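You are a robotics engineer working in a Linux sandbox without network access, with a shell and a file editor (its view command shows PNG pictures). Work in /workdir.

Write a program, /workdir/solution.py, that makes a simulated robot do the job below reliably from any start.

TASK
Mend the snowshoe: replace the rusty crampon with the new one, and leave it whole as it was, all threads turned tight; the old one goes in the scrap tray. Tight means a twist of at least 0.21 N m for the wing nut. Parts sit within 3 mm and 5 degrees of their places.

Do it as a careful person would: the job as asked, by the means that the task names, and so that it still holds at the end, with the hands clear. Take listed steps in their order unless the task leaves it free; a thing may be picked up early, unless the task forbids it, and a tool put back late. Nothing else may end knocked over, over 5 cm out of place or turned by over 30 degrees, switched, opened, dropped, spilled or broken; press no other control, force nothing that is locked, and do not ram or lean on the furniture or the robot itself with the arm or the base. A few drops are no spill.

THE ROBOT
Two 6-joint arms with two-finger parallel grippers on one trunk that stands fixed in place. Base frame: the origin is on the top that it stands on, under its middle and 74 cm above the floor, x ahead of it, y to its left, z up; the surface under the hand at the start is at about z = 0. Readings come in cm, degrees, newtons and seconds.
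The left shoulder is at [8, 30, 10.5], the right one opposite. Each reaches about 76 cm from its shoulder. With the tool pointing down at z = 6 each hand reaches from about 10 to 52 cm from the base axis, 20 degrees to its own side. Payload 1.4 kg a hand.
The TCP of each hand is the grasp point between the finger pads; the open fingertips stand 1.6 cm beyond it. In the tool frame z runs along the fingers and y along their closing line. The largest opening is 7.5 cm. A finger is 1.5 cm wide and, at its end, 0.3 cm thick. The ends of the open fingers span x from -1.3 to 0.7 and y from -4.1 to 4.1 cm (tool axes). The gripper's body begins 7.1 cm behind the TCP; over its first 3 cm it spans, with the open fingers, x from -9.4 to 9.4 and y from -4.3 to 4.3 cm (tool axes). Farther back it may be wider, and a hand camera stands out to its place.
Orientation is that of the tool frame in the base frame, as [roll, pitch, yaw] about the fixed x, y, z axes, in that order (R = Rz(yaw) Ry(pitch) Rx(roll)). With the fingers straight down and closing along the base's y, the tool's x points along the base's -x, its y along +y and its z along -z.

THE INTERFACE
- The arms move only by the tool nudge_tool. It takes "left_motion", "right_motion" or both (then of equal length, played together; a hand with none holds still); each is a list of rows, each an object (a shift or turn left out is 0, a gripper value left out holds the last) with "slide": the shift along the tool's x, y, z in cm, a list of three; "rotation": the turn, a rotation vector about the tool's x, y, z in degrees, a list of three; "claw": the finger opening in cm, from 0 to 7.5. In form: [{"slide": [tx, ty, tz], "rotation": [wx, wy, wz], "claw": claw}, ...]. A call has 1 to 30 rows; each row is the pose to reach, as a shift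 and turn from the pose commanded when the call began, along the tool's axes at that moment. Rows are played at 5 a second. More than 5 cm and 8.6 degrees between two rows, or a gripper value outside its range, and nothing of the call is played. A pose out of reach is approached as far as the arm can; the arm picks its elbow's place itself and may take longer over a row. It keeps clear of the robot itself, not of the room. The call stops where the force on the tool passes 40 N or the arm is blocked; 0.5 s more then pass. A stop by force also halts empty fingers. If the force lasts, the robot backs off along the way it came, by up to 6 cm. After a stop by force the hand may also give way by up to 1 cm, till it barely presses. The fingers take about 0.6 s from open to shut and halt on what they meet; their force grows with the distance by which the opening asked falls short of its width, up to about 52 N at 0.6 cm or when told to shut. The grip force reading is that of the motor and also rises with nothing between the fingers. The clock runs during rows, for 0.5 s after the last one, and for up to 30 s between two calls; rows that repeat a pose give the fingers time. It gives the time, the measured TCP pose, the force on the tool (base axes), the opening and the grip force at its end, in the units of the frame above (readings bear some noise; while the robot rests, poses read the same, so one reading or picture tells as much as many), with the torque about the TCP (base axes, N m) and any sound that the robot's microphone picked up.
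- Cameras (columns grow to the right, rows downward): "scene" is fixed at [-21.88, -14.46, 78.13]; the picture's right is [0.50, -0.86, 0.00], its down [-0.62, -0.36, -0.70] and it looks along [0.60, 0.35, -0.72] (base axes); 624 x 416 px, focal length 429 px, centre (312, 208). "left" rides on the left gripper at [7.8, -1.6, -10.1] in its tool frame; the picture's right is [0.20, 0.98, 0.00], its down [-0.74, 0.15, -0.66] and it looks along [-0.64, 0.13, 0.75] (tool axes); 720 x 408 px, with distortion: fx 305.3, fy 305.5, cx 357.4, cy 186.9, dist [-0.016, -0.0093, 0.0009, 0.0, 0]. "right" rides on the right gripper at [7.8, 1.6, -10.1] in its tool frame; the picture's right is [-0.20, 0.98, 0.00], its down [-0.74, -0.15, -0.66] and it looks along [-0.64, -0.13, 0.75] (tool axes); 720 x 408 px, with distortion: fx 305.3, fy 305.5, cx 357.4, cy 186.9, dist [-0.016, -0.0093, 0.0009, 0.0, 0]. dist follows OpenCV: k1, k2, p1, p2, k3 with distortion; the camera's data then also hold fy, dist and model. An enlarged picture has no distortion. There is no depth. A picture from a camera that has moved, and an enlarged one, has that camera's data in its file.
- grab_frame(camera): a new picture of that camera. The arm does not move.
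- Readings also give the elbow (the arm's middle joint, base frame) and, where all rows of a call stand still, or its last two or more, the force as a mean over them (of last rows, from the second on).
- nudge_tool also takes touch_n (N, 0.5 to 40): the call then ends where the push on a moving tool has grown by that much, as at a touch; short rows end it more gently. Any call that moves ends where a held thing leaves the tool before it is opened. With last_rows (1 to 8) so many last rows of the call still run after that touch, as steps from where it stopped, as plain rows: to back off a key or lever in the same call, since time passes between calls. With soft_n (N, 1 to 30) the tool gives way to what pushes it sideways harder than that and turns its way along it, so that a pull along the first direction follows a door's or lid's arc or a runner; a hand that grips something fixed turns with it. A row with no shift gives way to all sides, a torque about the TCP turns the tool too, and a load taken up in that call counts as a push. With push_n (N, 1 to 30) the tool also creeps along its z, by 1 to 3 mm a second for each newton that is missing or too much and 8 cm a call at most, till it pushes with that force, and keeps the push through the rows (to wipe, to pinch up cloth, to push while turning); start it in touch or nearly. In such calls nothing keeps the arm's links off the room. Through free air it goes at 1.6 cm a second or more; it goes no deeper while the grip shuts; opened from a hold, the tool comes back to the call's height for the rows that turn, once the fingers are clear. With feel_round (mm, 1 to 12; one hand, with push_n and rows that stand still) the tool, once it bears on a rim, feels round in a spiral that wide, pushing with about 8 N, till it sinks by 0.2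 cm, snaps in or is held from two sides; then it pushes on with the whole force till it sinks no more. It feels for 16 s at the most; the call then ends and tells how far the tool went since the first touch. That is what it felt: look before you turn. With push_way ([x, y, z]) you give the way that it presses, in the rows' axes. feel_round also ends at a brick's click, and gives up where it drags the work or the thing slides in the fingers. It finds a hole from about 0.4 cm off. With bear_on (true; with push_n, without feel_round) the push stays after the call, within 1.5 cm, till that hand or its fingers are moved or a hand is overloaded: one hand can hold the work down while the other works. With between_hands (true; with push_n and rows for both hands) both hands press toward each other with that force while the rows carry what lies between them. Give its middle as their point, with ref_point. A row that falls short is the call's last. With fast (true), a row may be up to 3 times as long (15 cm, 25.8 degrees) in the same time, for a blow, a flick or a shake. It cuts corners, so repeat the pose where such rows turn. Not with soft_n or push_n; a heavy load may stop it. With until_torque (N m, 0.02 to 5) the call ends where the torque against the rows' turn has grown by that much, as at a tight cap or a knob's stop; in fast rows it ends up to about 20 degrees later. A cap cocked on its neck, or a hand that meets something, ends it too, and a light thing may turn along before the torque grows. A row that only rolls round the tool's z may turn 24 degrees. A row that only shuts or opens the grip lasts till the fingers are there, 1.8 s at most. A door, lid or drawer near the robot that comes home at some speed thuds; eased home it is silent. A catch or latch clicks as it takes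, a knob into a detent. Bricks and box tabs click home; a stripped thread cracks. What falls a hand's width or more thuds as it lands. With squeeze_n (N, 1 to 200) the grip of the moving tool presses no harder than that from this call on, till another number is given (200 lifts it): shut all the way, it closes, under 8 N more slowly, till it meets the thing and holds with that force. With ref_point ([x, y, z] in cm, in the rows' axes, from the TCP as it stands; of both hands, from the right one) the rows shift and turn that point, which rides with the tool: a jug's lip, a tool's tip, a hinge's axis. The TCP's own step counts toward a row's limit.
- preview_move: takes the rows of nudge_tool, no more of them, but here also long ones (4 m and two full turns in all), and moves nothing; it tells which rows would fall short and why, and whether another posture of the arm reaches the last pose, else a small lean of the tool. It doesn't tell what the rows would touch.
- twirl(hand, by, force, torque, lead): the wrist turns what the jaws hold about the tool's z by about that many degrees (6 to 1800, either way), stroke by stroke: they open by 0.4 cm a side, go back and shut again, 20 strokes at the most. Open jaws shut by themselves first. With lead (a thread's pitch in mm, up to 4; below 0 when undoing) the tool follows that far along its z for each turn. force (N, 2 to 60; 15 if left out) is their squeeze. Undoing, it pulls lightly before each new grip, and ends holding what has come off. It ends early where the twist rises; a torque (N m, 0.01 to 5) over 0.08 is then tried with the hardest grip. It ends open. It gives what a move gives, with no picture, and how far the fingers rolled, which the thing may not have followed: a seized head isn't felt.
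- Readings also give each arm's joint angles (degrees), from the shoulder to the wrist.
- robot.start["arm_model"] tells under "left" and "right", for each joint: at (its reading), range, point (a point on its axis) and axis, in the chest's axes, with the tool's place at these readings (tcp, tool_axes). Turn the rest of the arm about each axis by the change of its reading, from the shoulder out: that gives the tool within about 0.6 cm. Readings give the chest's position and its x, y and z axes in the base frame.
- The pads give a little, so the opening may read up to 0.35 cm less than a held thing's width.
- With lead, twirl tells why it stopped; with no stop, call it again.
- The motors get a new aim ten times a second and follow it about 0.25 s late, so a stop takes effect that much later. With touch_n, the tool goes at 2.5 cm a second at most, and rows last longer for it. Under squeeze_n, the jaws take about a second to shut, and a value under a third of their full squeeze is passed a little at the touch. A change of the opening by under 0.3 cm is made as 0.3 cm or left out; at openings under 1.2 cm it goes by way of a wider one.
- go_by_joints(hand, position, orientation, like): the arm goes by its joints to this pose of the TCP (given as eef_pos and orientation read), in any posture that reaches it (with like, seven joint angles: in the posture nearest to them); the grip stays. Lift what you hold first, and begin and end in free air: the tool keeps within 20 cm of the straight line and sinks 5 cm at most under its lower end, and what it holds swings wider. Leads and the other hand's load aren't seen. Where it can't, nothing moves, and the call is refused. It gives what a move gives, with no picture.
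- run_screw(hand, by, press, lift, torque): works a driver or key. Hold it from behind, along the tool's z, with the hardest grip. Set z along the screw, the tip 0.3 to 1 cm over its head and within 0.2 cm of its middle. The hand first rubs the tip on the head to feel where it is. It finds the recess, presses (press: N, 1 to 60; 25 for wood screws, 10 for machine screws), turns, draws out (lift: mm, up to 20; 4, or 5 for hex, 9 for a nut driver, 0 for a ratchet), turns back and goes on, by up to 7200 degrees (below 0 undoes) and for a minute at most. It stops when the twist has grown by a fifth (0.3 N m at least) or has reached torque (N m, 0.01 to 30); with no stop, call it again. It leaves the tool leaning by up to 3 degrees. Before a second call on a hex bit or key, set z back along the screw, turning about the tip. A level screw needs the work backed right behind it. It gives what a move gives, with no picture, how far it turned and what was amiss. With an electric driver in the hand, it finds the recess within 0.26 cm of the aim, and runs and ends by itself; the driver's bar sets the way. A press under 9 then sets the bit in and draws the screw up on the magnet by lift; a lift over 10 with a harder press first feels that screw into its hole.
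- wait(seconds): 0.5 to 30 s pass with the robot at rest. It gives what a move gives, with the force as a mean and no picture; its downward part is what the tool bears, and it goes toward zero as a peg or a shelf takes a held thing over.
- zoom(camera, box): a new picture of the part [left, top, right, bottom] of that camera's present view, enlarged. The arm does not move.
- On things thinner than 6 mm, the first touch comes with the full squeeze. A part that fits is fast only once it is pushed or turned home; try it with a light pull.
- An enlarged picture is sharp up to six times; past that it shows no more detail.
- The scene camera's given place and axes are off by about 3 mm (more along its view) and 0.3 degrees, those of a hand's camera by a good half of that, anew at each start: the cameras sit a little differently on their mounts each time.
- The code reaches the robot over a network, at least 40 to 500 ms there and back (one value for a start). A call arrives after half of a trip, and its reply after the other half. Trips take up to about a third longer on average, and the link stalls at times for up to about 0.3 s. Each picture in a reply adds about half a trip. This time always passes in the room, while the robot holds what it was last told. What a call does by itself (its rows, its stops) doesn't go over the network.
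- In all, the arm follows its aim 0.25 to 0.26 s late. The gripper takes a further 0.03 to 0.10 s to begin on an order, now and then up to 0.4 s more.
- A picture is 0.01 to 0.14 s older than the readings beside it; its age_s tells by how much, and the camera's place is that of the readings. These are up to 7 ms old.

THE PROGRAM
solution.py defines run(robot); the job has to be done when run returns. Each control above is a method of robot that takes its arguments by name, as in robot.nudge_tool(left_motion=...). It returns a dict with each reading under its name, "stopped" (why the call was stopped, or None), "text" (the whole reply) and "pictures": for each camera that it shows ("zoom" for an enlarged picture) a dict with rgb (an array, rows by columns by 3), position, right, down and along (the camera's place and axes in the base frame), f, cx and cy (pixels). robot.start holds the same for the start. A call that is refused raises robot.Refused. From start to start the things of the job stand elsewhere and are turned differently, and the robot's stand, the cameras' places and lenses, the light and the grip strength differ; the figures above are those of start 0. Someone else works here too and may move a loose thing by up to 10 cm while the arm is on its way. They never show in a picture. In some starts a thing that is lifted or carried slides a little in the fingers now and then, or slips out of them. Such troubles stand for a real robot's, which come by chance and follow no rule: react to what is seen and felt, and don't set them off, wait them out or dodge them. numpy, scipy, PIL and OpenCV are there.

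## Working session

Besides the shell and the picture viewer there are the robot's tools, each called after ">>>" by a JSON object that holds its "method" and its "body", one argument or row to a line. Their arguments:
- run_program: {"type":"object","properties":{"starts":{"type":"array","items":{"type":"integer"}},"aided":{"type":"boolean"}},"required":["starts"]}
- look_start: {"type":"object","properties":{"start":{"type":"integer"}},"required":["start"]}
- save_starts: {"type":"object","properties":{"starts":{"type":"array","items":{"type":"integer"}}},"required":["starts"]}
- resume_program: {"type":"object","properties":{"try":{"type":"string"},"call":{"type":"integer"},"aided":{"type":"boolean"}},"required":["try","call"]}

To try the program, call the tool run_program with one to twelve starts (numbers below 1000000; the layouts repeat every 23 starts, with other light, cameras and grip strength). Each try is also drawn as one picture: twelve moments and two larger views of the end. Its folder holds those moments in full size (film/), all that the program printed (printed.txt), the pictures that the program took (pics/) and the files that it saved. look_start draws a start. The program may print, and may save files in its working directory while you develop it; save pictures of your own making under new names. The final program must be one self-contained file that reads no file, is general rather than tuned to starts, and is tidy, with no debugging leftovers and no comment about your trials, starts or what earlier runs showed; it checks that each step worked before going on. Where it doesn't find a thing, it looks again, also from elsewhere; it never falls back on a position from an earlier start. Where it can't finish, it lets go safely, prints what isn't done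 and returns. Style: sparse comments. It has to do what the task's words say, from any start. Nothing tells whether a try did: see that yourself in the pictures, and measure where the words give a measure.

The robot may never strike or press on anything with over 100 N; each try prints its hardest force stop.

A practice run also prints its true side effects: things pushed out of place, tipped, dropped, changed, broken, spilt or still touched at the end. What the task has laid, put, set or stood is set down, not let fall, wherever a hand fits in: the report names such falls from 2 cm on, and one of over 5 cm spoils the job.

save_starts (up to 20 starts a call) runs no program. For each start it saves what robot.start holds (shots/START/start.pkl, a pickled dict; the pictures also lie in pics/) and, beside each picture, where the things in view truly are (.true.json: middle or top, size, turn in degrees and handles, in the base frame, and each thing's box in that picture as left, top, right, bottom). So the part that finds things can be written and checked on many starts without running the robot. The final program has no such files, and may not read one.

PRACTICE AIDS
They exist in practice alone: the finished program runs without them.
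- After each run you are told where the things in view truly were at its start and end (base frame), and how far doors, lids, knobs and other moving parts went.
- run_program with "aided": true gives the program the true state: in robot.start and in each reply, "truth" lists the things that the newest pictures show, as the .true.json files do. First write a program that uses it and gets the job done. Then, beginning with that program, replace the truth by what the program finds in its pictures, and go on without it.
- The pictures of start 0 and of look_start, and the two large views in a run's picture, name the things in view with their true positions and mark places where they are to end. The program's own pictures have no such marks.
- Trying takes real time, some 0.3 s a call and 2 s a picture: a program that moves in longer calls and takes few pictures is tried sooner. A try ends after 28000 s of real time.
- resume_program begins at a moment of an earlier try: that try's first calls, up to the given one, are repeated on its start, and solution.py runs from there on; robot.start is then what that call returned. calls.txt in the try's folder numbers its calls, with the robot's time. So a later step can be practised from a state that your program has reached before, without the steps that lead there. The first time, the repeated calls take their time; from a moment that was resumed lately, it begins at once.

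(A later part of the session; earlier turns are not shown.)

```bash
cd /workdir && wc -l src/*.py && cat build.sh && cat src/a_geom.py src/b_body.py
```

```text
   95 src/a_geom.py
   90 src/b_body.py
  154 src/c_parts.py
  169 src/d_view.py
  260 src/e_arm.py
  135 src/f_find.py
  764 src/g_job.py
  176 src/h_steps.py
   17 src/z_run.py
 1860 total
#!/bin/bash
# usage: build.sh [dbg | experiment.py]
cd /workdir
if [ "$1" = dbg ]; then cat $(ls src/*.py | grep -v z_run) dbg.py src/z_run.py > solution.py
elif [ -n "$1" ]; then cat $(ls src/*.py | grep -v z_run) dbg.py $1 > solution.py; else cat src/*.py > solution.py; fi
python3 -m py_compile solution.py
"""Replace the rusty crampon of a snowshoe. Lengths are in cm, angles in degrees, poses are 4x4 matrices."""
from collections import namedtuple

import cv2
import numpy as np
from scipy.spatial import ConvexHull
from scipy.spatial.transform import Rotation


# ---------------------------------------------------------------- poses

def turn(vector):
    return Rotation.from_rotvec(vector, degrees=True).as_matrix()


def turn_vector(matrix):
    return Rotation.from_matrix(matrix[:3, :3]).as_rotvec(degrees=True)


def pose(position=(0, 0, 0), axes=np.eye(3)):
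    result = np.eye(4)
    result[:3, :3], result[:3, 3] = axes, position
    return result


def flat(x, y, z, yaw=0.0):
    return pose((x, y, z), turn((0, 0, yaw)))


def inv(frame):
    return pose(-frame[:3, :3].T @ frame[:3, 3], frame[:3, :3].T)


def apply(frame, points):
    return np.asarray(points, float) @ frame[:3, :3].T + frame[:3, 3]


def wrap(angle, period=360.0):
    return (angle + period / 2) % period - period / 2


def yaw_of(frame):
    return np.degrees(np.arctan2(frame[1, 0] - frame[0, 1], frame[0, 0] + frame[1, 1]))


def tilt_of(frame):
    return np.degrees(np.arccos(np.clip(frame[2, 2], -1, 1)))


def unit(vectors):
    return vectors / np.maximum(np.linalg.norm(vectors, axis=-1, keepdims=True), 1e-9)


def norm(vector):
    return float(np.linalg.norm(vector))


def nudge(step):
    return pose(step[:3], turn(step[3:]))


def levelled(frame, z):
    return flat(frame[0, 3], frame[1, 3], z, yaw_of(frame))


def difference(a, b):
    return np.r_[a[:3, 3] - b[:3, 3], turn_vector(a[:3, :3] @ b[:3, :3].T)]


def distance(a, b):
    return norm(a[:3, 3] - b[:3, 3])


def shifted(frame, change):
    """The pose moved along (and turned about) the base's axes."""
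    change = np.r_[change, np.zeros(6 - len(change))]
    return pose(frame[:3, 3] + change[:3], turn(change[3:]) @ frame[:3, :3])


def raised(frame, height):
    return shifted(frame, (0, 0, height))


def line(a, b, step=2.0, angle=7.5):
    change = difference(b, a)
    count = int(max(1, np.ceil(norm(change[:3]) / step), np.ceil(norm(change[3:]) / angle)))
    return [shifted(a, change * k / count) for k in range(1, count + 1)]


def grid(*axes):
    return np.stack(np.meshgrid(*axes, indexing='ij'), -1).reshape(-1, len(axes))


def span(half, step):
    return np.arange(-round(half / step), round(half / step) + 1) * step


# ---------------------------------------------------------------- shapes

# Typical looks as (log red/green, log green/blue, weighted log brightness); ANY and CHROME have none.
ANY, CHROME, BLUE, BLACK, GREY, RUST, YELLOW, ORANGE, RED, WOOD = range(10)
LOOKS = np.array([[0, 0, 0], [0, 0, 0], [-0.8, -0.3, -0.2], [0.03, 0.08, -0.35], [0.03, 0.08, 0.0],
                  [0.55, 0.35, -0.25], [0.15, 1.4, 0.1], [0.7, 0.9, 0.0], [1.2, 0.2, -0.1], [0.22, 0.5, 0.15]])


class Body:
    """Convex solids, and points sampled along their edges."""

    def __init__(self, spacing, frame=np.eye(4)):
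        self.spacing, self.frame = spacing, frame
        self.solids = []
        self.samples = np.zeros((0, 15))

    def _sample(self, a, b, normal_a, normal_b, sharp, inner=-1):
        length = norm(b - a)
        count = max(1, round(length / self.spacing))
        rows = [[*(a + (b - a) * (k + 0.5) / count), *(b - a) / length, *normal_a, *normal_b,
                 sharp, inner, length / count / self.spacing] for k in range(count)]
        self.samples = np.vstack([self.samples, rows])

    def solid(self, points, colour, edges=True):
        points = apply(self.frame, points)
        hull = ConvexHull(points)
        centre = points.mean(0)
        planes = np.unique(hull.equations.round(6), axis=0)
        self.solids.append((planes, centre, np.linalg.norm(points - centre, axis=1).max(), colour))
        normals = hull.equations[:, :3]
        for i, corners in enumerate(hull.simplices if edges else []):
            for k, j in enumerate(hull.neighbors[i]):
                bend = normals[i] @ normals[j]
                if j > i and bend < 0.9999:
                    self._sample(*points[np.delete(corners, k)], normals[i], normals[j], bend < 0.85)

    def box(self, xs, ys, zs, colour, edges=True):
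        self.solid([(x, y, z) for x in xs for y in ys for z in zs], colour, edges)

    def rod(self, stations, colour, sides=16, edges=True):
        """A solid of revolution through (centre, radius) stations."""
        axis = unit(np.subtract(stations[-1][0], stations[0][0]).astype(float))
        u = unit(np.cross(axis, (0, 1, 0) if abs(axis[1]) < 0.9 else (1, 0, 0)))
        angles = np.arange(sides) * 2 * np.pi / sides
        circle = np.outer(np.cos(angles), u) + np.outer(np.sin(angles), np.cross(axis, u))
        self.solid(np.vstack([np.add(c, r * circle) for c, r in stations]), colour, edges)

    def seam(self, points, inner=-1):
        """A line on a face that looks up."""
        points = apply(self.frame, points)
            self._sample(a, b, (0, 0, 1), (0, 0, 1), True, inner)

    def ring(self, x, y, z, radius):
        angles = np.linspace(0, 2 * np.pi, 21)
        self.seam(np.c_[x + radius * np.cos(angles), y + radius * np.sin(angles), np.full(21, z)], ANY)


def clearance(balls, things):
    """The least room between any of the balls (x, y, z, radius) and the things, for each set of balls."""
    room = np.full(balls.shape[:-1], np.inf)
    for body, frame in things:
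        local = apply(inv(frame), balls[..., :3])
        for planes, *_ in body.solids:
            room = np.minimum(room, (local @ planes[:, :3].T + planes[:, 3]).max(-1) - balls[..., 3])
    return room.min(-1)


def cast(origin, rays, things):
    """Depth, colour and normal of the first solid along each ray."""
    depth = np.full(len(rays), np.inf)
    colours = np.full(len(rays), ANY)
    normals = np.zeros((len(rays), 3))
    for body, frame in things:
        start, ways = apply(inv(frame), origin), rays @ frame[:3, :3]
        for planes, centre, radius, colour in body.solids:
            along = ways @ (centre - start)
            near = np.flatnonzero(norm(centre - start) ** 2 - along ** 2 < radius ** 2)
            if not len(near):
                continue
            slope = ways[near] @ planes[:, :3].T
            t = -(planes[:, :3] @ start + planes[:, 3] + 0.002) / np.where(slope == 0, 1e-12, slope)
            entries = np.where(slope < 0, t, -np.inf)
            entry, leave = entries.max(1), np.where(slope >= 0, t, np.inf).min(1)
            hit = (entry < leave) & (entry > 0) & (entry < depth[near])
            depth[near[hit]], colours[near[hit]] = entry[hit], colour
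            normals[near[hit]] = planes[entries[hit].argmax(1), :3] @ frame[:3, :3].T
    return depth, colours, normals
```

```bash
cd /workdir && cat src/c_parts.py src/d_view.py
```

```text
PLATE_Z, DECK_Z, TRAY_FLOOR = 7.8, -0.68, 0.4
STUDS = (-3.4, 3.4)
STUD_TOP = 2.0
CRAMPON_THICK, BAR_THICK = 0.3, 0.5
KEY = (1.2, -1.7)
FRAME_HALF = [(-26.8, 0.7, -0.81), (-25.07, 3.96, -0.81), (-19.27, 6.6, -0.81), (7.5, 6.6, -0.81),
              (12.5, 5.53, -2.0), (15.8, 2.47, -3.8)]
FRAME_LOOP = np.array(FRAME_HALF + [(x, -y, z) for x, y, z in FRAME_HALF[::-1]])


def make_shoe():
    """The snowshoe about the middle of its binding plate's face, with x toward the nose."""
    body = Body(0.3)
    body.solid([(x * (5.69 - dx), y * (3.39 - dy), z) for x in (-1, 1) for y in (-1, 1)
                for dx, dy, z in ((0.11, 0.11, 0), (0, 0.11, -0.11), (0.11, 0, -0.11), (0, 0.11, -0.39),
                                  (0.11, 0, -0.39), (0.11, 0.11, -0.5))], BLACK)
    body.rod([((*KEY, 0), 0.3), ((*KEY, 0.4), 0.3), ((*KEY, 0.65), 0.18)], ORANGE)
    for a, b in zip(FRAME_LOOP, np.roll(FRAME_LOOP, 1, 0)):
        body.rod([(a, 0.75), (b, 0.75)], BLUE)
    deck = [(-6.45, 6.6), (-19.27, 6.6), (-26.4, 0.3)]
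    body.solid([(x, s * y, z) for x, y in deck for s in (-1, 1) for z in (DECK_Z - 0.2, DECK_Z)], BLACK)
    body.solid([(x, s * y, z + dz) for x, y, z in FRAME_HALF[3:] for s in (-1, 1) for dz in (-0.1, 0.1)], BLACK, False)
    body.box((-1.61, 1.61), (-6.6, 6.6), (-0.92, -0.62), BLACK)
    for s in (-1, 1):
        for x in (-8.05, -14.15):
            body.rod([((x - 1.15, s * 6.6, -0.81), 0.85), ((x + 1.15, s * 6.6, -0.81), 0.85)], BLACK, edges=False)
            body.ring(x + 0.1, s * 4.85, DECK_Z + 0.08, 0.34)
        for xs in ((-9.3, -12.9), (-15.4, -19.0)):
            body.seam([(x, s * 5.85, DECK_Z + 0.01) for x in xs])
        body.solid([(x, s * y + dy, z) for x, y in ((-12.1, 1.95), (-18.0, 2.9)) for dy in (-0.12, 0.12)
                    for z in (DECK_Z, DECK_Z + 1.0)], BLACK, False)
    return body


def make_stud():
    body = Body(0.08)
    body.rod([((0, 0, 0), 0.3), ((0, 0, STUD_TOP - 0.15), 0.3), ((0, 0, STUD_TOP), 0.2)], CHROME)
    return body


def make_crampon(colour, overturned=False):
    body = Body(0.2, pose((0, 0, 1.76), turn((0, -3.55, 0)) @ turn((180, 0, 0))) if overturned else pose())
    body.box((-5.4, 5.4), (-2.7, 2.7), (0, CRAMPON_THICK), colour)
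    for s in (-1, 1):
        ys = (s * 2.7, s * 2.45)
        body.box((-1.6, 1.6), ys, (CRAMPON_THICK, 1.29), colour)
        for x in (-4.4, -2.5, 2.5):
            body.solid([(x + k * half, y, z) for k in (-1, 1) for y in ys
                        for half, z in ((0.79, CRAMPON_THICK), (0.15, 1.49))], colour)
        body.solid([(x, s * 1.8 + k * half, z) for k in (-1, 1) for x in (5.15, 5.4)
                    for half, z in ((0.9, CRAMPON_THICK), (0.15, 2.09))], colour)
    for x, y in ((STUDS[0], 0), (STUDS[1], 0), KEY):
        body.ring(x, y, 0 if overturned else CRAMPON_THICK, 0.375)
    return body


def make_bar():
    body = Body(0.15)
    body.box((-4.6, 4.6), (-1.05, 1.05), (0, BAR_THICK), YELLOW)
    body.solid([(x * (0.79 - dx), y * (0.79 - dy), z) for x in (-1, 1) for y in (-1, 1)
                for dx, dy, z in ((0.06, 0.06, 2.25), (0, 0.06, 2.19), (0.06, 0, 2.19), (0, 0.06, 0.4), (0.06, 0, 0.4))],
               YELLOW)
    for x in STUDS:
        body.ring(x, 0, BAR_THICK, 0.375)
    return body


def make_nut():
    body = Body(0.1)
    body.rod([((0, 0, 0), 0.863), ((0, 0, 1.3), 0.863)], CHROME, 24)
    body.ring(0, 0, 1.3, 0.33)
    wing = ((0.53, 1.3), (0.9, 2.48), (1.495, 2.48), (1.495, 1.1), (0.81, 0.56), (0.53, 0.56))
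    for s in (-1, 1):
        body.solid([(s * x, y, z) for y in (-0.195, 0.195) for x, z in wing], CHROME)
    return body


def make_tray():
    body = Body(0.4)
    arc = np.radians([0, 30, 60, 90])
    outer, inner = (np.vstack([((7.03, 5.03) + radius * np.c_[np.cos(arc), np.sin(arc)])[::x * y] * (x, y)
                               for x, y in ((1, 1), (-1, 1), (-1, -1), (1, -1))]) for radius in (0.9, 0.65))
    body.solid([(*point, z) for point in outer for z in (0.15, TRAY_FLOOR)], RED, False)
    for k in range(len(outer)):
        body.solid([(*point, z) for point in (outer[k - 1], outer[k], inner[k - 1], inner[k]) for z in (0.15, 3.17)], RED)
    return body


def make_leaflet():
    body = Body(1.0)
    body.solid([(x, y, z) for x in (-21, 21) for y, z in ((-9.65, 0), (3.8, 26.5), (9.65, 0))], GREY)
    return body


def make_block(xs, ys, zs):
    body = Body(1.0)
    body.box(xs, ys, zs, ANY, False)
    return body


def make_cradle():
    """The wooden stand and the binding under the snowshoe, in the snowshoe's frame."""
    body = make_block((-20.3, 9.3), (-9.7, 9.7), (-PLATE_Z, -6.9))
    body.box((-17, 6), (-4.5, 4.5), (-6.9, -1.2), ANY, False)
    for x in (-17, 6):
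        body.box((x - 1.4, x + 1.4), (-9.2, 9.2), (-6.9, -1.56), ANY, False)
        for s in (-1, 1):
            body.box((x - 1.4, x + 1.4), (s * 7.4, s * 9.2), (-1.56, -0.1), ANY, False)
    return body


def make_mast():
    body = Body(1.0)
    body.rod([((0, 0, 0), 5.0), ((0, 0, 6), 5.0), ((0, 0, 10), 3.3)], ANY, edges=False)
    body.rod([((0, 0, 9), 2.0), ((-13, 0, 62), 3.2)], ANY, edges=False)
    return body


def make_base():
    """The room that an arm's foot and shoulder claim, about its first axis."""
    body = make_block((-4, 2.3), (-10.2, 10.2), (0, 7.5))
    body.rod([((0.5, 0, 0), 5.0), ((0.5, 0, 15), 5.0)], ANY, edges=False)
    return body


def make_hand():
    """The gripper's body and the camera, as seen from afar."""
    body = make_block((-9.4, 0.7), (-5.5, 5.5), (-14, -5.9))
    body.box((0, 10), (-3, 3), (-14, -9), ANY, False)
    return body


def make_finger(side):
    body = Body(0.15)
    tip = [(x, y, 1.43) for x in (0.63, -0.52) for y in (0, 0.25)]
    knee = [(x, y, -1.14) for x in (0.61, -2.85) for y in (0.08, 0.73)]
    root = [(0.6, 0.355, -5.4), (-6.4, 0.355, -5.4), (0.54, 2.56, -5.4), (-6.4, 1.28, -5.4)]
    body.solid(np.multiply(tip + knee, (1, side, 1)), BLACK)
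    body.solid(np.multiply(knee + root, (1, side, 1)), BLACK)
    body.box((-9.4, 0.7), (side * -4.0, side * 2.6), (-9.0, -5.9), BLACK, False)
    return body


SHOE, STUD, BAR, NUT = make_shoe(), make_stud(), make_bar(), make_nut()
OLD, NEW, TRAY, LEAFLET = make_crampon(RUST), make_crampon(GREY), make_tray(), make_leaflet()
OVERTURNED = {OLD: make_crampon(RUST, True), NEW: make_crampon(GREY, True)}
CRADLE, MAST, BASE, HAND = make_cradle(), make_mast(), make_base(), make_hand()
FINGERS = {side: make_finger(side) for side in (-1, 1)}


def fingers(gap, tool=np.eye(4)):
    return [(body, tool @ pose((0, side * gap / 2, 0))) for side, body in FINGERS.items()]


# ---------------------------------------------------------------- pictures

class View:
    """An undistorted picture with its camera's pose."""

    def __init__(self, picture):
        self.f, self.centre = picture['f'], np.array([picture['cx'], picture['cy']], float)
        self.rgb = picture['rgb']
        if 'dist' in picture:
            given = np.array([[self.f, 0, picture['cx']], [0, picture['fy'], picture['cy']], [0, 0, 1]])
            plain = np.array([[self.f, 0, picture['cx']], [0, self.f, picture['cy']], [0, 0, 1]])
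            self.rgb = cv2.undistort(self.rgb, given, np.array(picture['dist'], float), None, plain)
        axes = np.column_stack([picture['right'], picture['down'], picture['along']])
        self.frame = pose(picture['position'], Rotation.from_matrix(axes).as_matrix())
        self.size = np.array(self.rgb.shape[1::-1])
        logs = np.log(cv2.GaussianBlur(self.rgb.astype(np.float32), (0, 0), 0.8) + 14)
        red, green, blue = np.moveaxis(logs, 2, 0)
        self.look = np.dstack([red - green, green - blue, 0.5 * (logs.mean(2) - np.log(115))]).astype(np.float32)

    def project(self, points):
        local = (np.asarray(points, float) - self.frame[:3, 3]) @ self.frame[:3, :3]
        return self.centre + self.f * local[..., :2] / np.maximum(local[..., 2:], 0.1)

    def rays(self, pixels):
        plane = (np.asarray(pixels, float) - self.centre) / self.f
        return unit(np.concatenate([plane, np.ones_like(plane[..., :1])], -1)) @ self.frame[:3, :3].T

    def on_level(self, pixels, z):
        rays = self.rays(pixels)
        return self.frame[:3, 3] + rays * (z - self.frame[2, 3]) / np.minimum(rays[..., 2:], -1e-3)

    def shows(self, pixels, margin=0):
        return np.all((pixels >= margin) & (pixels <= self.size - 1 - margin), axis=-1)


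def take_view(robot, camera, box=None):
    if box is None:
        return View(robot.grab_frame(camera=camera)['pictures'][camera])
    return View(robot.zoom(camera=camera, box=box)['pictures']['zoom'])


def pick(image, pixels):
    return cv2.remap(image, pixels[..., 0].astype(np.float32), pixels[..., 1].astype(np.float32),
                     cv2.INTER_LINEAR, borderMode=cv2.BORDER_REPLICATE)


class Outline:
    """The edges of some things as a view should show them, with the contrast expected across each."""

    def __init__(self, view, things, others=(), ground=ANY, anywhere=False):
        eye = view.frame[:3, 3]
        points, tangents, weights, inner = [], [], [], []
        for body, frame in things:
            s = body.samples
            to_eye = apply(inv(frame), eye) - s[:, :3]
            front_a, front_b = (s[:, 6:9] * to_eye).sum(1) > 0, (s[:, 9:12] * to_eye).sum(1) > 0
            s = s[np.where(s[:, 12] > 0, front_a | front_b, front_a != front_b)]
            points.append(apply(frame, s[:, :3]))
            tangents.append(s[:, 3:6] @ frame[:3, :3].T)
            inner.append(s[:, 13].astype(int))
            weights.append(s[:, 14])
        points, tangents, weights, inner = map(np.concatenate, (points, tangents, weights, inner))
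        pixels = view.project(points)
        distance = np.linalg.norm(points - eye, axis=1)
        scene = [*things, *others]
        along = (view.project(points + 0.01 * tangents) - pixels) * distance[:, None] / (0.01 * view.f)
        weights = weights * np.minimum(np.linalg.norm(along, axis=1), 1)
        normals = unit(along[:, ::-1] * (1, -1))
        keep = (view.shows(pixels, 4) | anywhere) & ((points - eye) @ view.frame[:3, 2] > 1)
        keep[keep] = cast(eye, unit(points[keep] - eye), scene)[0] > distance[keep] - 0.04
        points, pixels, normals, weights, inner = (v[keep] for v in (points, pixels, normals, weights, inner))
        (depth_a, colour_a, face_a), (depth_b, colour_b, face_b) = (
            cast(eye, view.rays(pixels + side * normals), scene) for side in (-1.5, 1.5))
        colour_a[np.isinf(depth_a)] = colour_b[np.isinf(depth_b)] = ground
        colour_b = np.where(inner >= 0, inner, colour_b)
        known = (colour_a > CHROME) & (colour_b > CHROME) & (colour_a != colour_b)
        alike = (colour_a == colour_b) & (inner < 0)
        weights = weights * np.where(alike, 0.4 * ((face_a * face_b).sum(1) < 0.85), 1)
        contrast = unit(LOOKS[colour_b] - LOOKS[colour_a]) * known[:, None]
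        keep = weights > 0.05
        self.points, self.pixels, self.normals, self.weights, self.contrast, self.known, self.telling = (
            v[keep] for v in (points, pixels, normals, weights, contrast, known, weights * ~alike))

    def strength(self, steps):
        """How well colour steps (edge, ..., 3) across the edges agree with what is expected, from 0 to 1."""
        shape = (-1,) + (1,) * (steps.ndim - 2)
        size = np.linalg.norm(steps, axis=-1)
        signed = (steps * self.contrast.reshape(*shape, 3)).sum(-1)
        value = np.where(self.known.reshape(shape), np.maximum(1.4 * signed - 0.4 * size, 0), size)
        return value / (value + 0.15)


def search(view, outline, moves, blur):
    """Scores the outline after each of the rigid moves; blur is the slack in pixels."""
    soft = cv2.GaussianBlur(view.look, (0, 0), blur)
    gx, gy = (cv2.Sobel(soft, cv2.CV_32F, *order) * blur / 3.2 for order in ((1, 0), (0, 1)))
    scores = []
    for chunk in np.array_split(np.asarray(moves), len(moves) // 400 + 1):
        points = np.einsum('mij,nj->nmi', chunk[:, :3, :3], outline.points) + chunk[:, :3, 3]
        pixels = view.project(points)
        nx, ny = outline.normals.T[:, :, None, None]
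        dx, dy = pick(gx, pixels), pick(gy, pixels)
        value = outline.strength(dx * nx + dy * ny) - 0.7 * outline.strength(dy * nx - dx * ny)
        scores.append(outline.weights @ (value * view.shows(pixels)) / outline.weights.sum())
    return np.concatenate(scores)


def edge_profiles(view, outline, reach):
    """Edge strength along each normal, at its local peaks, and the offsets of those peaks in pixels."""
    offsets = np.arange(-reach - 3, reach + 4.0)
    line = outline.pixels[:, None] + offsets[:, None] * outline.normals[:, None]
    side = outline.normals[:, None, ::-1] * (1, -1)
    values = sum(pick(view.look, line + k * side) for k in (-1.5, 0, 1.5)) / 3
    value = outline.strength(0.5 * (values[:, 3:-1] + values[:, 4:] - values[:, 1:-3] - values[:, :-4]))
    value *= view.shows(line[:, 2:-2], 2)
    before, here, after = value[:, :-2], value[:, 1:-1], value[:, 2:]
    peak = (here > before) & (here >= after)
    shift = 0.5 * (before - after) / np.minimum(before - 2 * here + after, -1e-6)
    return here * peak, offsets[3:-3] + shift * peak


Fit = namedtuple('Fit', 'frame share spread')


def best(*fits):
    return max(fits, key=lambda found: found.share)


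def fit(view, parts, frame, slack, others=(), ground=ANY, reaches=(10, 5, 3)):
    """Refines the pose of a rigid group of parts by their edges.

    slack gives the prior's spread along and about the group's own axes. Returns the pose, the share of edges
    that were found where it puts them, and the pose's covariance.
    """
    prior, stiffness = frame, np.diag(1 / np.square(slack))
    for reach in reaches:
        outline = Outline(view, [(body, frame @ place) for body, place in parts], others, ground)
        if outline.telling.sum() < 8:
            return Fit(prior, 0.0, np.linalg.inv(stiffness))
        local = apply(inv(frame), outline.points)
        slopes = np.transpose([((view.project(apply(frame @ nudge(step * 0.01), local)) - outline.pixels)
                                * outline.normals).sum(1) / 0.01 for step in np.eye(6)])
        peaks, offsets = edge_profiles(view, outline, reach)
        away = inv(prior) @ frame
        away = np.r_[away[:3, 3], turn_vector(away)]
        step = np.zeros(6)
        for width in np.geomspace(reach * 0.6, max(0.8, reach * 0.2), 8):
            miss = offsets - (slopes @ step)[:, None]
            pull = peaks ** 2 * np.exp(-0.5 * (miss / width) ** 2)
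            pull /= pull.sum(1, keepdims=True) + 0.03
            weights = 0.25 * outline.weights * pull.sum(1)
            target = (pull * offsets).sum(1) / np.maximum(pull.sum(1), 1e-9)
            spread = np.linalg.inv(slopes.T @ (slopes * weights[:, None]) + stiffness)
            step = spread @ (slopes.T @ (weights * target) - stiffness @ away)
        frame = frame @ nudge(step)
    found = (peaks * (np.abs(offsets - (slopes @ step)[:, None]) < 1.5)).max(1) > 0.25
    return Fit(frame, float(outline.telling @ found / outline.telling.sum()), spread)


def catch(view, parts, frame, steps, blur, others=(), ground=ANY):
    """The best of some steps (along and about the group's own axes) from a rough pose."""
    outline = Outline(view, [(body, frame @ place) for body, place in parts], others, ground)
    if len(outline.points) < 8:
        return frame
    moved = np.tile(np.eye(4), (len(steps), 1, 1))
    moved[:, :3, :3], moved[:, :3, 3] = turn(steps[:, 3:]), steps[:, :3]
    return frame @ moved[search(view, outline, frame @ moved @ inv(frame), blur).argmax()]
```

```bash
cd /workdir && cat src/e_arm.py src/f_find.py
```

```text
# ---------------------------------------------------------------- arms

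JOINTS = [0, 1, 3, 4, 5, 6]
JOINT_MARGINS = np.array([5, 5, 12, 3.5, 5, 6])
FINGERTIP = 1.43
CLOSE_BOX = [130, 0, 590, 260]
WIDE_BOX = [40, 0, 680, 362]
# Spread of the unseen errors: joint zeros, finger place, base shift and yaw, shoulder and elbow sag.
ERROR_SPREAD = np.array([2.0] * 6 + [0.15] * 3 + [0.7, 0.7, 0.3, 0.7] + [1.0] * 2)
ERROR_DRIFT = np.array([0.04, 0.02, 0.02, 0.04, 0.04, 0.06] + [0.002] * 3 + [0.04, 0.04, 0.03, 0.04] + [0.0] * 2)
FINGER_BALLS = np.vstack([np.linspace(a, b, count) for a, b, count in (
    ((0, 0.1, 1.0, 0.5), (0.2, 0.3, -1.1, 0.45), 3), ((-1.2, 0.2, 0, 0.45), (-6, 0.8, -5.4, 0.5), 6),
    ((0.2, 0.7, -2.2, 0.45), (0.1, 2.1, -5.4, 0.5), 3), ((-1.5, 0.5, -2.2, 0.5), (-3, 1.4, -5.4, 0.6), 3),
    ((-8.6, 0.7, -6.7, 0.9), (0, 1.8, -6.7, 0.9), 5))])
HAND_BALLS = np.array([(x, s * y, z, r) for s in (-1, 1) for x, y, z, r in (
    (-4, 2, -9.5, 3.0), (-7.5, 2.5, -8.7, 2.0), (-0.5, 2.7, -8.5, 1.6), (3.5, 0.8, -12, 1.8), (8.3, 1.2, -10.8, 2.1))])
Route = namedtuple('Route', 'cost path bends room')


class Unfinished(Exception):
    """A step could not be done."""


def hand_pose(position, heading):
    """Fingers down, the camera looking toward heading."""
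    return pose(position, turn((0, 0, heading)) @ np.diag([-1.0, 1, -1]))


def heading_of(tool):
    return np.degrees(np.arctan2(-tool[1, 0], -tool[0, 0]))


def wobbled(poses, angle, fade=True):
    """The poses leaning round in a cone about their origins, which shakes off the joints' friction."""
    sizes = np.linspace(angle, 0 if fade else angle, len(poses))
    phases = np.arange(len(poses)) * np.pi / 3
    return [shifted(frame, size * np.array([0, 0, 0, np.cos(phase), np.sin(phase), np.cos(phase + 0.8)]))
            for frame, size, phase in zip(poses, sizes, phases)]


def finger_balls(gap):
    finger = FINGER_BALLS + (0, gap / 2, 0, 0)
    return np.vstack([finger, finger * (1, -1, 1, 1)])


class Arm:
    """One arm, moved in true coordinates through a running estimate of its motors' errors."""

    def __init__(self, robot, side):
        self.robot, self.side, self.reply = robot, side, robot.start
        model = robot.start['arm_model'][side]
        chest = np.array(robot.start['chest position'], float)
        self.zero = np.array(model['at'])[JOINTS]
        self.limits = np.array(model['range'])[JOINTS]
        self.axes = unit(np.array(model['axis'])[JOINTS])
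        self.points = np.array(model['point'])[JOINTS] + chest
        self.rest = pose(model['tcp'] + chest, Rotation.from_matrix(np.transpose(model['tool_axes'])).as_matrix())
        self.error, self.spread = np.zeros(len(ERROR_SPREAD)), np.diag(ERROR_SPREAD ** 2)
        self.command, self.registered = self.read, False
        view = View(robot.start['pictures'][side])
        view.frame = inv(self.read) @ view.frame
        offset = fit(view, fingers(self.gap), pose(), [0.2] * 3 + [0.1] * 3, reaches=(10, 6, 3, 3)).frame
        self.mount = inv(offset) @ view.frame

    @property
    def read(self):
        angles = self.reply[self.side + '_orientation']
        return pose(self.reply[self.side + '_eef_pos'], Rotation.from_euler('xyz', angles, degrees=True).as_matrix())

    @property
    def joints(self):
        return np.array(self.reply[self.side + '_joint angles'])[JOINTS]

    @property
    def gap(self):
        return self.reply[self.side + '_finger_gap']

    @property
    def tool(self):
        return shifted(self.read, self.offset(self.joints))

    @property
    def goal(self):
        return shifted(self.command, self.offset(self.joints))

    def bearing(self, frame):
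        x, y = frame[:2, 3] - self.points[0, :2]
        return np.degrees(np.arctan2(y, x))

    def chain(self, joints):
        """The tool's pose, its slopes by each joint, and a point on each joint's axis."""
        frame, axes, points = np.eye(4), [], []
        for axis, point, axes_turn in zip(self.axes, self.points, turn(self.axes * (joints - self.zero)[:, None])):
            axes.append(frame[:3, :3] @ axis)
            points.append(apply(frame, point))
            frame = frame @ pose(point - axes_turn @ point, axes_turn)
        frame, axes, points = frame @ self.rest, np.array(axes), np.array(points)
        return frame, np.vstack([np.radians(np.cross(axes, frame[:3, 3] - points)).T, axes.T]), points

    def solve(self, target, joints=None):
        """Joint angles that reach the pose, or None."""
        if joints is None:
            swing, roll = self.bearing(target), wrap(heading_of(target) - self.bearing(target))
            joints = np.array([swing * self.axes[0, 2], 25, 73, 82, 90, roll * self.axes[5, 2]])
        for _ in range(15):
            frame, slopes, _ = self.chain(joints)
            miss = difference(target, frame)
            if np.abs(miss).max() < 0.03:
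                return joints
            step = np.linalg.solve(slopes.T @ slopes + 1e-4 * np.eye(6), slopes.T @ miss)
            joints = joints + step * min(1, 30 / np.abs(step).max())
        return None

    def posture(self, target):
        """Joint angles well within their ranges that truly reach the pose, or None."""
        joints = self.solve(target) if norm(apply(target, (0, 0, -20)) - self.points[1]) < 60 else None
        if joints is not None:
            joints = self.solve(shifted(target, -self.offset(joints)), joints)
        if joints is not None and np.all(np.abs(joints - self.limits.mean(1))
                                         < np.ptp(self.limits, axis=1) / 2 - JOINT_MARGINS):
            return joints
        return None

    def leaned(self, target, most=40):
        """The pose with the fingertips leaning outward just enough to be reached."""
        axis = turn((0, 0, self.bearing(target)))[:, 1]
        for lean in (0, 2, 5, 9, 14, 20, 26, 33, 40):
            trial = shifted(target, (0, 0, 0, *-lean * axis))
            if lean <= most and self.posture(trial) is not None:
                return trial
        return target

    def balls(self, joints, *extra):
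        """Balls that cover the arm up to its fingers, and what else is given in the tool's frame."""
        frame, slopes, points = self.chain(joints)
        frame = shifted(frame, self.error_terms(frame, slopes, points) @ self.error)
        links = np.vstack([np.linspace(a, b, 5) for a, b in zip(points[1:4], points[[2, 3, 5]])])[2:]
        hand = np.vstack([HAND_BALLS, *extra])
        return np.vstack([np.c_[links, np.full(len(links), 4.5)], np.c_[apply(frame, hand[:, :3]), hand[:, 3]]])

    def shape(self):
        """Solids that cover the arm as it stands."""
        frame, points = self.tool, self.chain(self.joints)[2]
        links = make_block(points[0, 0] + (-4, 4), points[0, 1] + (-10.5, 10.5), (0, 0.5))
        for a, b in zip([points[0] * (1, 1, 0), *points[1:4]], [points[0] + (0, 0, 7), *points[[2, 3, 5]]]):
            links.rod([(a - 3 * unit(b - a), 4.7), (b + 3 * unit(b - a), 4.7)], ANY, 8, False)
        return [(links, pose()), (HAND, frame), *fingers(self.gap, frame)]

    @staticmethod
    def error_terms(frame, slopes, points):
        terms = np.zeros((6, len(ERROR_SPREAD)))
        terms[:, :6], terms[:3, 6:9], terms[:3, 9:12] = slopes, frame[:3, :3], np.eye(3)
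        terms[:, 12] = *np.radians(np.cross((0, 0, 1), frame[:3, 3] - (30, 12, 0))), 0, 0, 1
        terms[:, 13:] = slopes[:, 1:3] * np.linalg.norm((points[4] - points[1:3])[:, :2], axis=1) / 30
        return terms

    def offset(self, joints):
        """How far the tool truly lies from where the motors read it."""
        return self.error_terms(*self.chain(joints)) @ self.error

    def doubt(self):
        """The spread of the tool's true pose, along and about the base's axes."""
        terms = self.error_terms(*self.chain(self.joints))
        return np.sqrt(np.diag(terms @ self.spread @ terms.T))

    def learn(self, view, known, seen):
        """Takes in that a thing seen at one pose is known to stand at another, and corrects the view."""
        terms = self.error_terms(*self.chain(self.joints))
        tool = known @ inv(seen.frame) @ view.tool
        lever = np.kron(np.eye(2), known[:3, :3])
        lever[:3, 3:] = np.radians(np.cross(known[:3, :3].T, tool[:3, 3] - known[:3, 3])).T
        noise = lever @ seen.spread @ lever.T + np.diag(np.repeat([0.02, 0.06], 3) ** 2)
        news = difference(tool, self.tool)
        self.spread += np.diag(ERROR_DRIFT ** 2)
        self.spread[9:13, 9:13] += np.diag(np.square([*news[:3], news[5]]))
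        gain = self.spread @ terms.T @ np.linalg.inv(terms @ self.spread @ terms.T + noise)
        self.error += gain @ news
        self.spread -= gain @ terms @ self.spread
        view.tool, view.frame = self.tool, self.tool @ self.mount

    def look(self, box):
        view = take_view(self.robot, self.side, box)
        view.tool, view.frame = self.tool, self.tool @ self.mount
        return view

    def send(self, commands, claws=None, **options):
        """Plays poses as the motors read them. Returns why it stopped early."""
        last, steps = self.command, []
        for command, claw in zip(commands, claws if isinstance(claws, list) else [claws] * len(commands)):
            steps += [(part, claw) for part in line(last, command, 4.8, 24 if options.get('fast') else 8.4)]
            last = command
        for first in range(0, len(steps), 30):
            rows = []
            for command, claw in steps[first:first + 30]:
                step = inv(self.command) @ command
                rows.append({'slide': step[:3, 3].tolist(), 'rotation': turn_vector(step).tolist()})
                if claw is not None:
                    rows[-1]['claw'] = float(claw)
            self.reply = self.robot.nudge_tool(**{self.side + '_motion': rows}, **options)
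            lag = difference(self.read, command)
            short = 'out of reach' in self.reply['text'] or norm(lag[:3]) > 2.5 or norm(lag[3:]) > 15
            stopped = self.reply['stopped'] or ('it fell short' if short else None)
            self.command = self.read if stopped else command
            if stopped:
                return stopped
        return None

    def play(self, poses, claws=None, **options):
        """Runs through true poses, with one opening or one for each pose."""
        joints, commands = self.joints, []
        for target in poses:
            solved = self.solve(shifted(target, -self.offset(joints)), joints)
            joints = joints if solved is None else solved
            commands.append(shifted(target, -self.offset(joints)))
        return self.send(commands, claws, **options)

    def go(self, target, claw=None, step=2.0, **options):
        return self.play(line(self.goal, target, step), claw, **options)

    def settle(self, target, claw=None, within=0.1):
        target = self.leaned(target, 14)
        for _ in range(3):
            stopped = self.play(line(self.goal, target) + wobbled([target] * 19, 2.0), claw)
            self.command = self.read
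            if stopped or distance(self.tool, target) < within:
                break
        return stopped

    def grip(self, claw, **options):
        return self.send([self.command], claw, **options)

    def route(self, goal, obstacles, extra, risk):
        """The joint path to a posture that keeps best clear of the obstacles at the least risk."""
        def rate(bends):
            stops = [start, *np.clip(bends, low, high), goal] if len(bends) else [start, goal]
            legs = [np.linspace(a, b, int(np.ceil(np.abs((b - a) / (4, 4, 5, 6, 6, 16)).max())) + 1)[1:]
                    for a, b in zip(stops, stops[1:])]
            path = np.vstack([start, *legs])
            balls, ramp = np.array([self.balls(joints, *extra) for joints in path]), 0.5 * np.arange(len(path))
            room = obstacles(balls)
            wanted = np.minimum(np.minimum(room[0] + ramp, room[-1] + ramp[::-1]), 3.0)
            cost = np.sum(np.maximum(wanted - room, 0) ** 2) + risk(balls) + 0.02 * len(path)
            return Route(cost, path, bends, (room - np.minimum(wanted, 0)).min())

        start, draws = self.joints, np.random.default_rng(0)
        low, high = self.limits.T + np.outer((1, -1), JOINT_MARGINS)
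        found = rate([])
        for attempt in range(200):
            if found.cost < 0.5 + 0.02 * (attempt + len(found.path)):
                break
            if len(found.bends) and attempt > 30 and attempt % 3:
                bends, change = found.bends, draws.normal(0, 1, (2, 6)) * (4, 4, 4, 0, 0, 0)
            else:
                bends = start + np.outer(draws.uniform(0, 0.5, 2) + (0, 0.5), goal - start)
                change = draws.normal(0, 1, (1, 6)) * (8, 12, 10, 0, 0, 0) * (1 + attempt / 80) + (0, -8, -4, 0, 0, 0)
            change[:, 3] = -change[:, 1] - change[:, 2]
            found = min(found, rate(bends + change), key=lambda route: route.cost)
        return found


# ---------------------------------------------------------------- finding things

TABLE_AREA = ((0, 75), (-45, 78))
Pattern = namedtuple('Pattern', 'body colour inside outside cell yaws')


def border(half_x, half_y, z, step):
    points = grid(np.linspace(-half_x, half_x, round(2 * half_x / step) + 1),
                  np.linspace(-half_y, half_y, round(2 * half_y / step) + 1), [z])
    return points[(np.abs(points[:, :2]) > (half_x - 1e-6, half_y - 1e-6)).any(1)]


def frame_points(scale):
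    ends = zip(FRAME_LOOP, np.roll(FRAME_LOOP, 1, 0))
    points = np.vstack([np.linspace(a, b, int(norm(b - a) / 1.5) + 1, endpoint=False) for a, b in ends])
    return (points - (-5.5, 0, 0)) * (1 + scale / 21, 1 + scale / 6.6, 1) + (-5.5, 0, 0)


def leaflet_points(xs, shares):
    return np.array([(x, -9.65 + 13.45 * max(share, 0) + 30 * min(share, 0), 26.5 * max(share, 0))
                     for x in xs for share in shares])


SHOE_PATTERN = Pattern(SHOE, BLUE, frame_points(0), np.vstack([frame_points(-2.5), frame_points(2.5)])[::2], 0.5,
                       np.arange(0, 360, 3))
TRAY_PATTERN = Pattern(TRAY, RED, np.vstack([border(7.3, 5.3, 3, 2), grid(span(5, 2.5), span(3, 3), [1.5])]),
                       border(10, 8, 3, 2), 0.5, np.arange(0, 180, 6))
NEW_PATTERN = Pattern(NEW, GREY, grid(span(4.5, 1.5), span(1.8, 1.8), [0.5]), border(7.2, 4.5, 0.5, 1.5), 0.5,
                      np.arange(0, 180, 9))
OLD_PATTERN = NEW_PATTERN._replace(body=OLD, colour=RUST)
BAR_PATTERN = Pattern(BAR, YELLOW, grid(span(4.2, 0.7), span(0.7, 0.7), [0.5]), border(5.6, 2.1, 0.5, 0.7), 0.25,
                      np.arange(0, 180, 6))
NUT_PATTERN = Pattern(NUT, CHROME, grid(span(1.2, 0.3), [0], [1.0, 2.0]), border(2.4, 1.8, 0, 0.6), 0.25,
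                      np.arange(0, 180, 15))
LEAFLET_PATTERN = Pattern(LEAFLET, GREY, leaflet_points(span(19.5, 3.9), np.linspace(0.05, 0.95, 7)),
                          np.vstack([leaflet_points((-23, 23), np.linspace(0.05, 0.95, 14)),
                                     leaflet_points(span(20, 2.5), (-0.06, 1.07))]), 1.0, np.arange(-180, 0, 3))


def tinted(view, colour):
    red_green, green_blue, brightness = np.moveaxis(view.look, 2, 0)
    if colour == BLUE:
        return (red_green < -0.25) & (brightness > -0.7)
    if colour == RED:
        return (red_green > 0.65) & (green_blue < 0.4)
    if colour == RUST:
        return (red_green > 0.32) & (red_green < 0.8) & (green_blue < 0.55)
    if colour == YELLOW:
        return (green_blue > 0.85) & (red_green < 0.45)
    bright = np.clip(4 * brightness + 0.9, 0, 1) if colour == CHROME else brightness > -0.3
    return (np.abs(red_green) < 0.14) * (green_blue < 0.27) * bright


def depth_map(view, things, step=4):
    """How far the nearest of the things is at or next to each pixel."""
    columns, rows = (np.arange(step / 2, size, step) for size in view.size)
    depth = cast(view.frame[:3, 3], view.rays(grid(rows, columns)[:, ::-1]), things)[0]
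    depth = np.minimum(depth, 999).reshape(len(rows), len(columns)).astype(np.float32)
    return cv2.resize(cv2.erode(depth, np.ones((3, 3))), tuple(view.size), interpolation=cv2.INTER_NEAREST)


def spots(views, pattern, z, things, area=TABLE_AREA, count=4):
    """The poses at height z where a pattern's colour fits the views best, with their scores, best first."""
    points = np.vstack([pattern.inside, pattern.outside])
    sizes = np.array([len(pattern.inside), len(pattern.outside)])
    weights = np.repeat((0.5, -0.5) / sizes, sizes).astype(np.float32)
    pad = int(np.linalg.norm(points[:, :2], axis=1).max() / pattern.cell) + 2
    xs, ys = (np.arange(low - pad * pattern.cell, high + pad * pattern.cell, pattern.cell) for low, high in area)
    levels, level_of = np.unique(np.round(points[:, 2] * 2) / 2, return_inverse=True)
    cells = grid(z + levels, xs, ys)[:, [1, 2, 0]].reshape(-1, len(ys), 3)
    votes, voters = np.zeros((2, *cells.shape[:2]), np.float32)
    for view in views:
        pixels, ways = view.project(cells), cells - view.frame[:3, 3]
        matching = pick(cv2.GaussianBlur(tinted(view, pattern.colour).astype(np.float32), (0, 0), 1.0), pixels)
        free = pick(depth_map(view, things + view.arms), pixels) > np.linalg.norm(ways, axis=-1) - 2
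        free |= (matching > 0.5) & (pattern.colour in (BLUE, RED))
        free &= view.shows(pixels) & (ways @ view.frame[:3, 2] > 1)
        votes += free * (2 * matching - 1)
        voters += free
    maps = (votes / np.maximum(voters, 1)).reshape(len(levels), len(xs), len(ys))
    scores = np.zeros((len(pattern.yaws), len(xs) - 2 * pad, len(ys) - 2 * pad), np.float32)
    for score, yaw in zip(scores, pattern.yaws):
        offsets = np.round(apply(flat(0, 0, 0, yaw), points)[:, :2] / pattern.cell).astype(int) + pad
        for (i, j), level, weight in zip(offsets, level_of, weights):
            score += weight * maps[level, i:i + score.shape[0], j:j + score.shape[1]]
    found = []
    for _ in range(count):
        k, i, j = np.unravel_index(scores.argmax(), scores.shape)
        found.append((flat(xs[i + pad], ys[j + pad], z, pattern.yaws[k]), float(scores[k, i, j])))
        similar = np.abs(wrap(pattern.yaws - pattern.yaws[k], len(pattern.yaws) * np.diff(pattern.yaws)[0])) < 50
        scores[similar, max(i - 6, 0):i + 7, max(j - 6, 0):j + 7] = -1
    return found


def area_around(frame, reach=14):
    return np.add.outer(frame[:2, 3], (-reach, reach))


def box_around(view, points, margin=1.3):
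    """A box of the picture's own shape that holds the points."""
    pixels = np.clip(view.project(points), 0, view.size)
    half = view.size / 2 * np.clip((np.ptp(pixels, axis=0) * margin / view.size).max(), 0.17, 1)
    middle = np.clip((pixels.min(0) + pixels.max(0)) / 2, half, view.size - half)
    return np.r_[middle - half, middle + half].round().astype(int).tolist()


def fit_lying(view, body, guess, things, reach, slack, sight=0.45, ground=WOOD):
    """Fits the edges of a lying thing from a rough pose. Marks the fit down if less than sight of them can show."""
    alone, pixel = [(body, pose())], distance(guess, view.frame) / view.f
    step = max(3 * pixel, reach / 10)
    steps = grid(span(reach, step), span(reach, step), [0], [0], [0], span(9, 3))
    guess = catch(view, alone, guess, steps, step / pixel, things, ground)
    seen = fit(view, alone, guess, slack, things, ground, (12, 8, 5, 3))
    if body is NEW and ground == WOOD:
        seen = best(seen, fit(view, alone, seen.frame @ flat(0, 0, 0, 180), slack, things, ground, (8, 5, 3)))
    shown = Outline(view, [(body, seen.frame)], things, ground).telling.sum()
    whole = Outline(view, [(body, seen.frame)], anywhere=True).telling.sum()
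    return seen._replace(share=seen.share * min(1, shown / max(sight * whole, 1)))


def fit_views(views, body, frame):
    """Fits the whole pose of a thing to views from several sides, each of which tells little of its depth."""
    for stage, size in enumerate((1.2, 0.5, 0.2)):
        slack, sums = size * np.array([1, 1, 1, 10, 10, 7]), np.zeros((6, 7))
        fits = [fit(view, [(body, pose())], frame, slack, view.arms, reaches=(24 * size, 6, 3)[stage > 1:]) if stage else
                fit_lying(view, body, frame, view.arms, 2.0, slack, ground=ANY) for view in views]
        for view, seen in zip(views, fits):
            ray, away = unit(apply(inv(frame), view.frame[:3, 3])), inv(frame) @ seen.frame
            weights = np.diag(np.repeat([1.0, 0.1], 3))
            weights[:3, :3] -= 0.95 * np.outer(ray, ray)
            sums += (seen.share + 0.01) ** 4 * weights @ np.c_[np.eye(6), np.r_[away[:3, 3], turn_vector(away)]]
        frame = frame @ nudge(np.linalg.solve(sums[:, :6], sums[:, 6]))
    return Fit(frame, np.mean([seen.share for seen in fits]), None)
```

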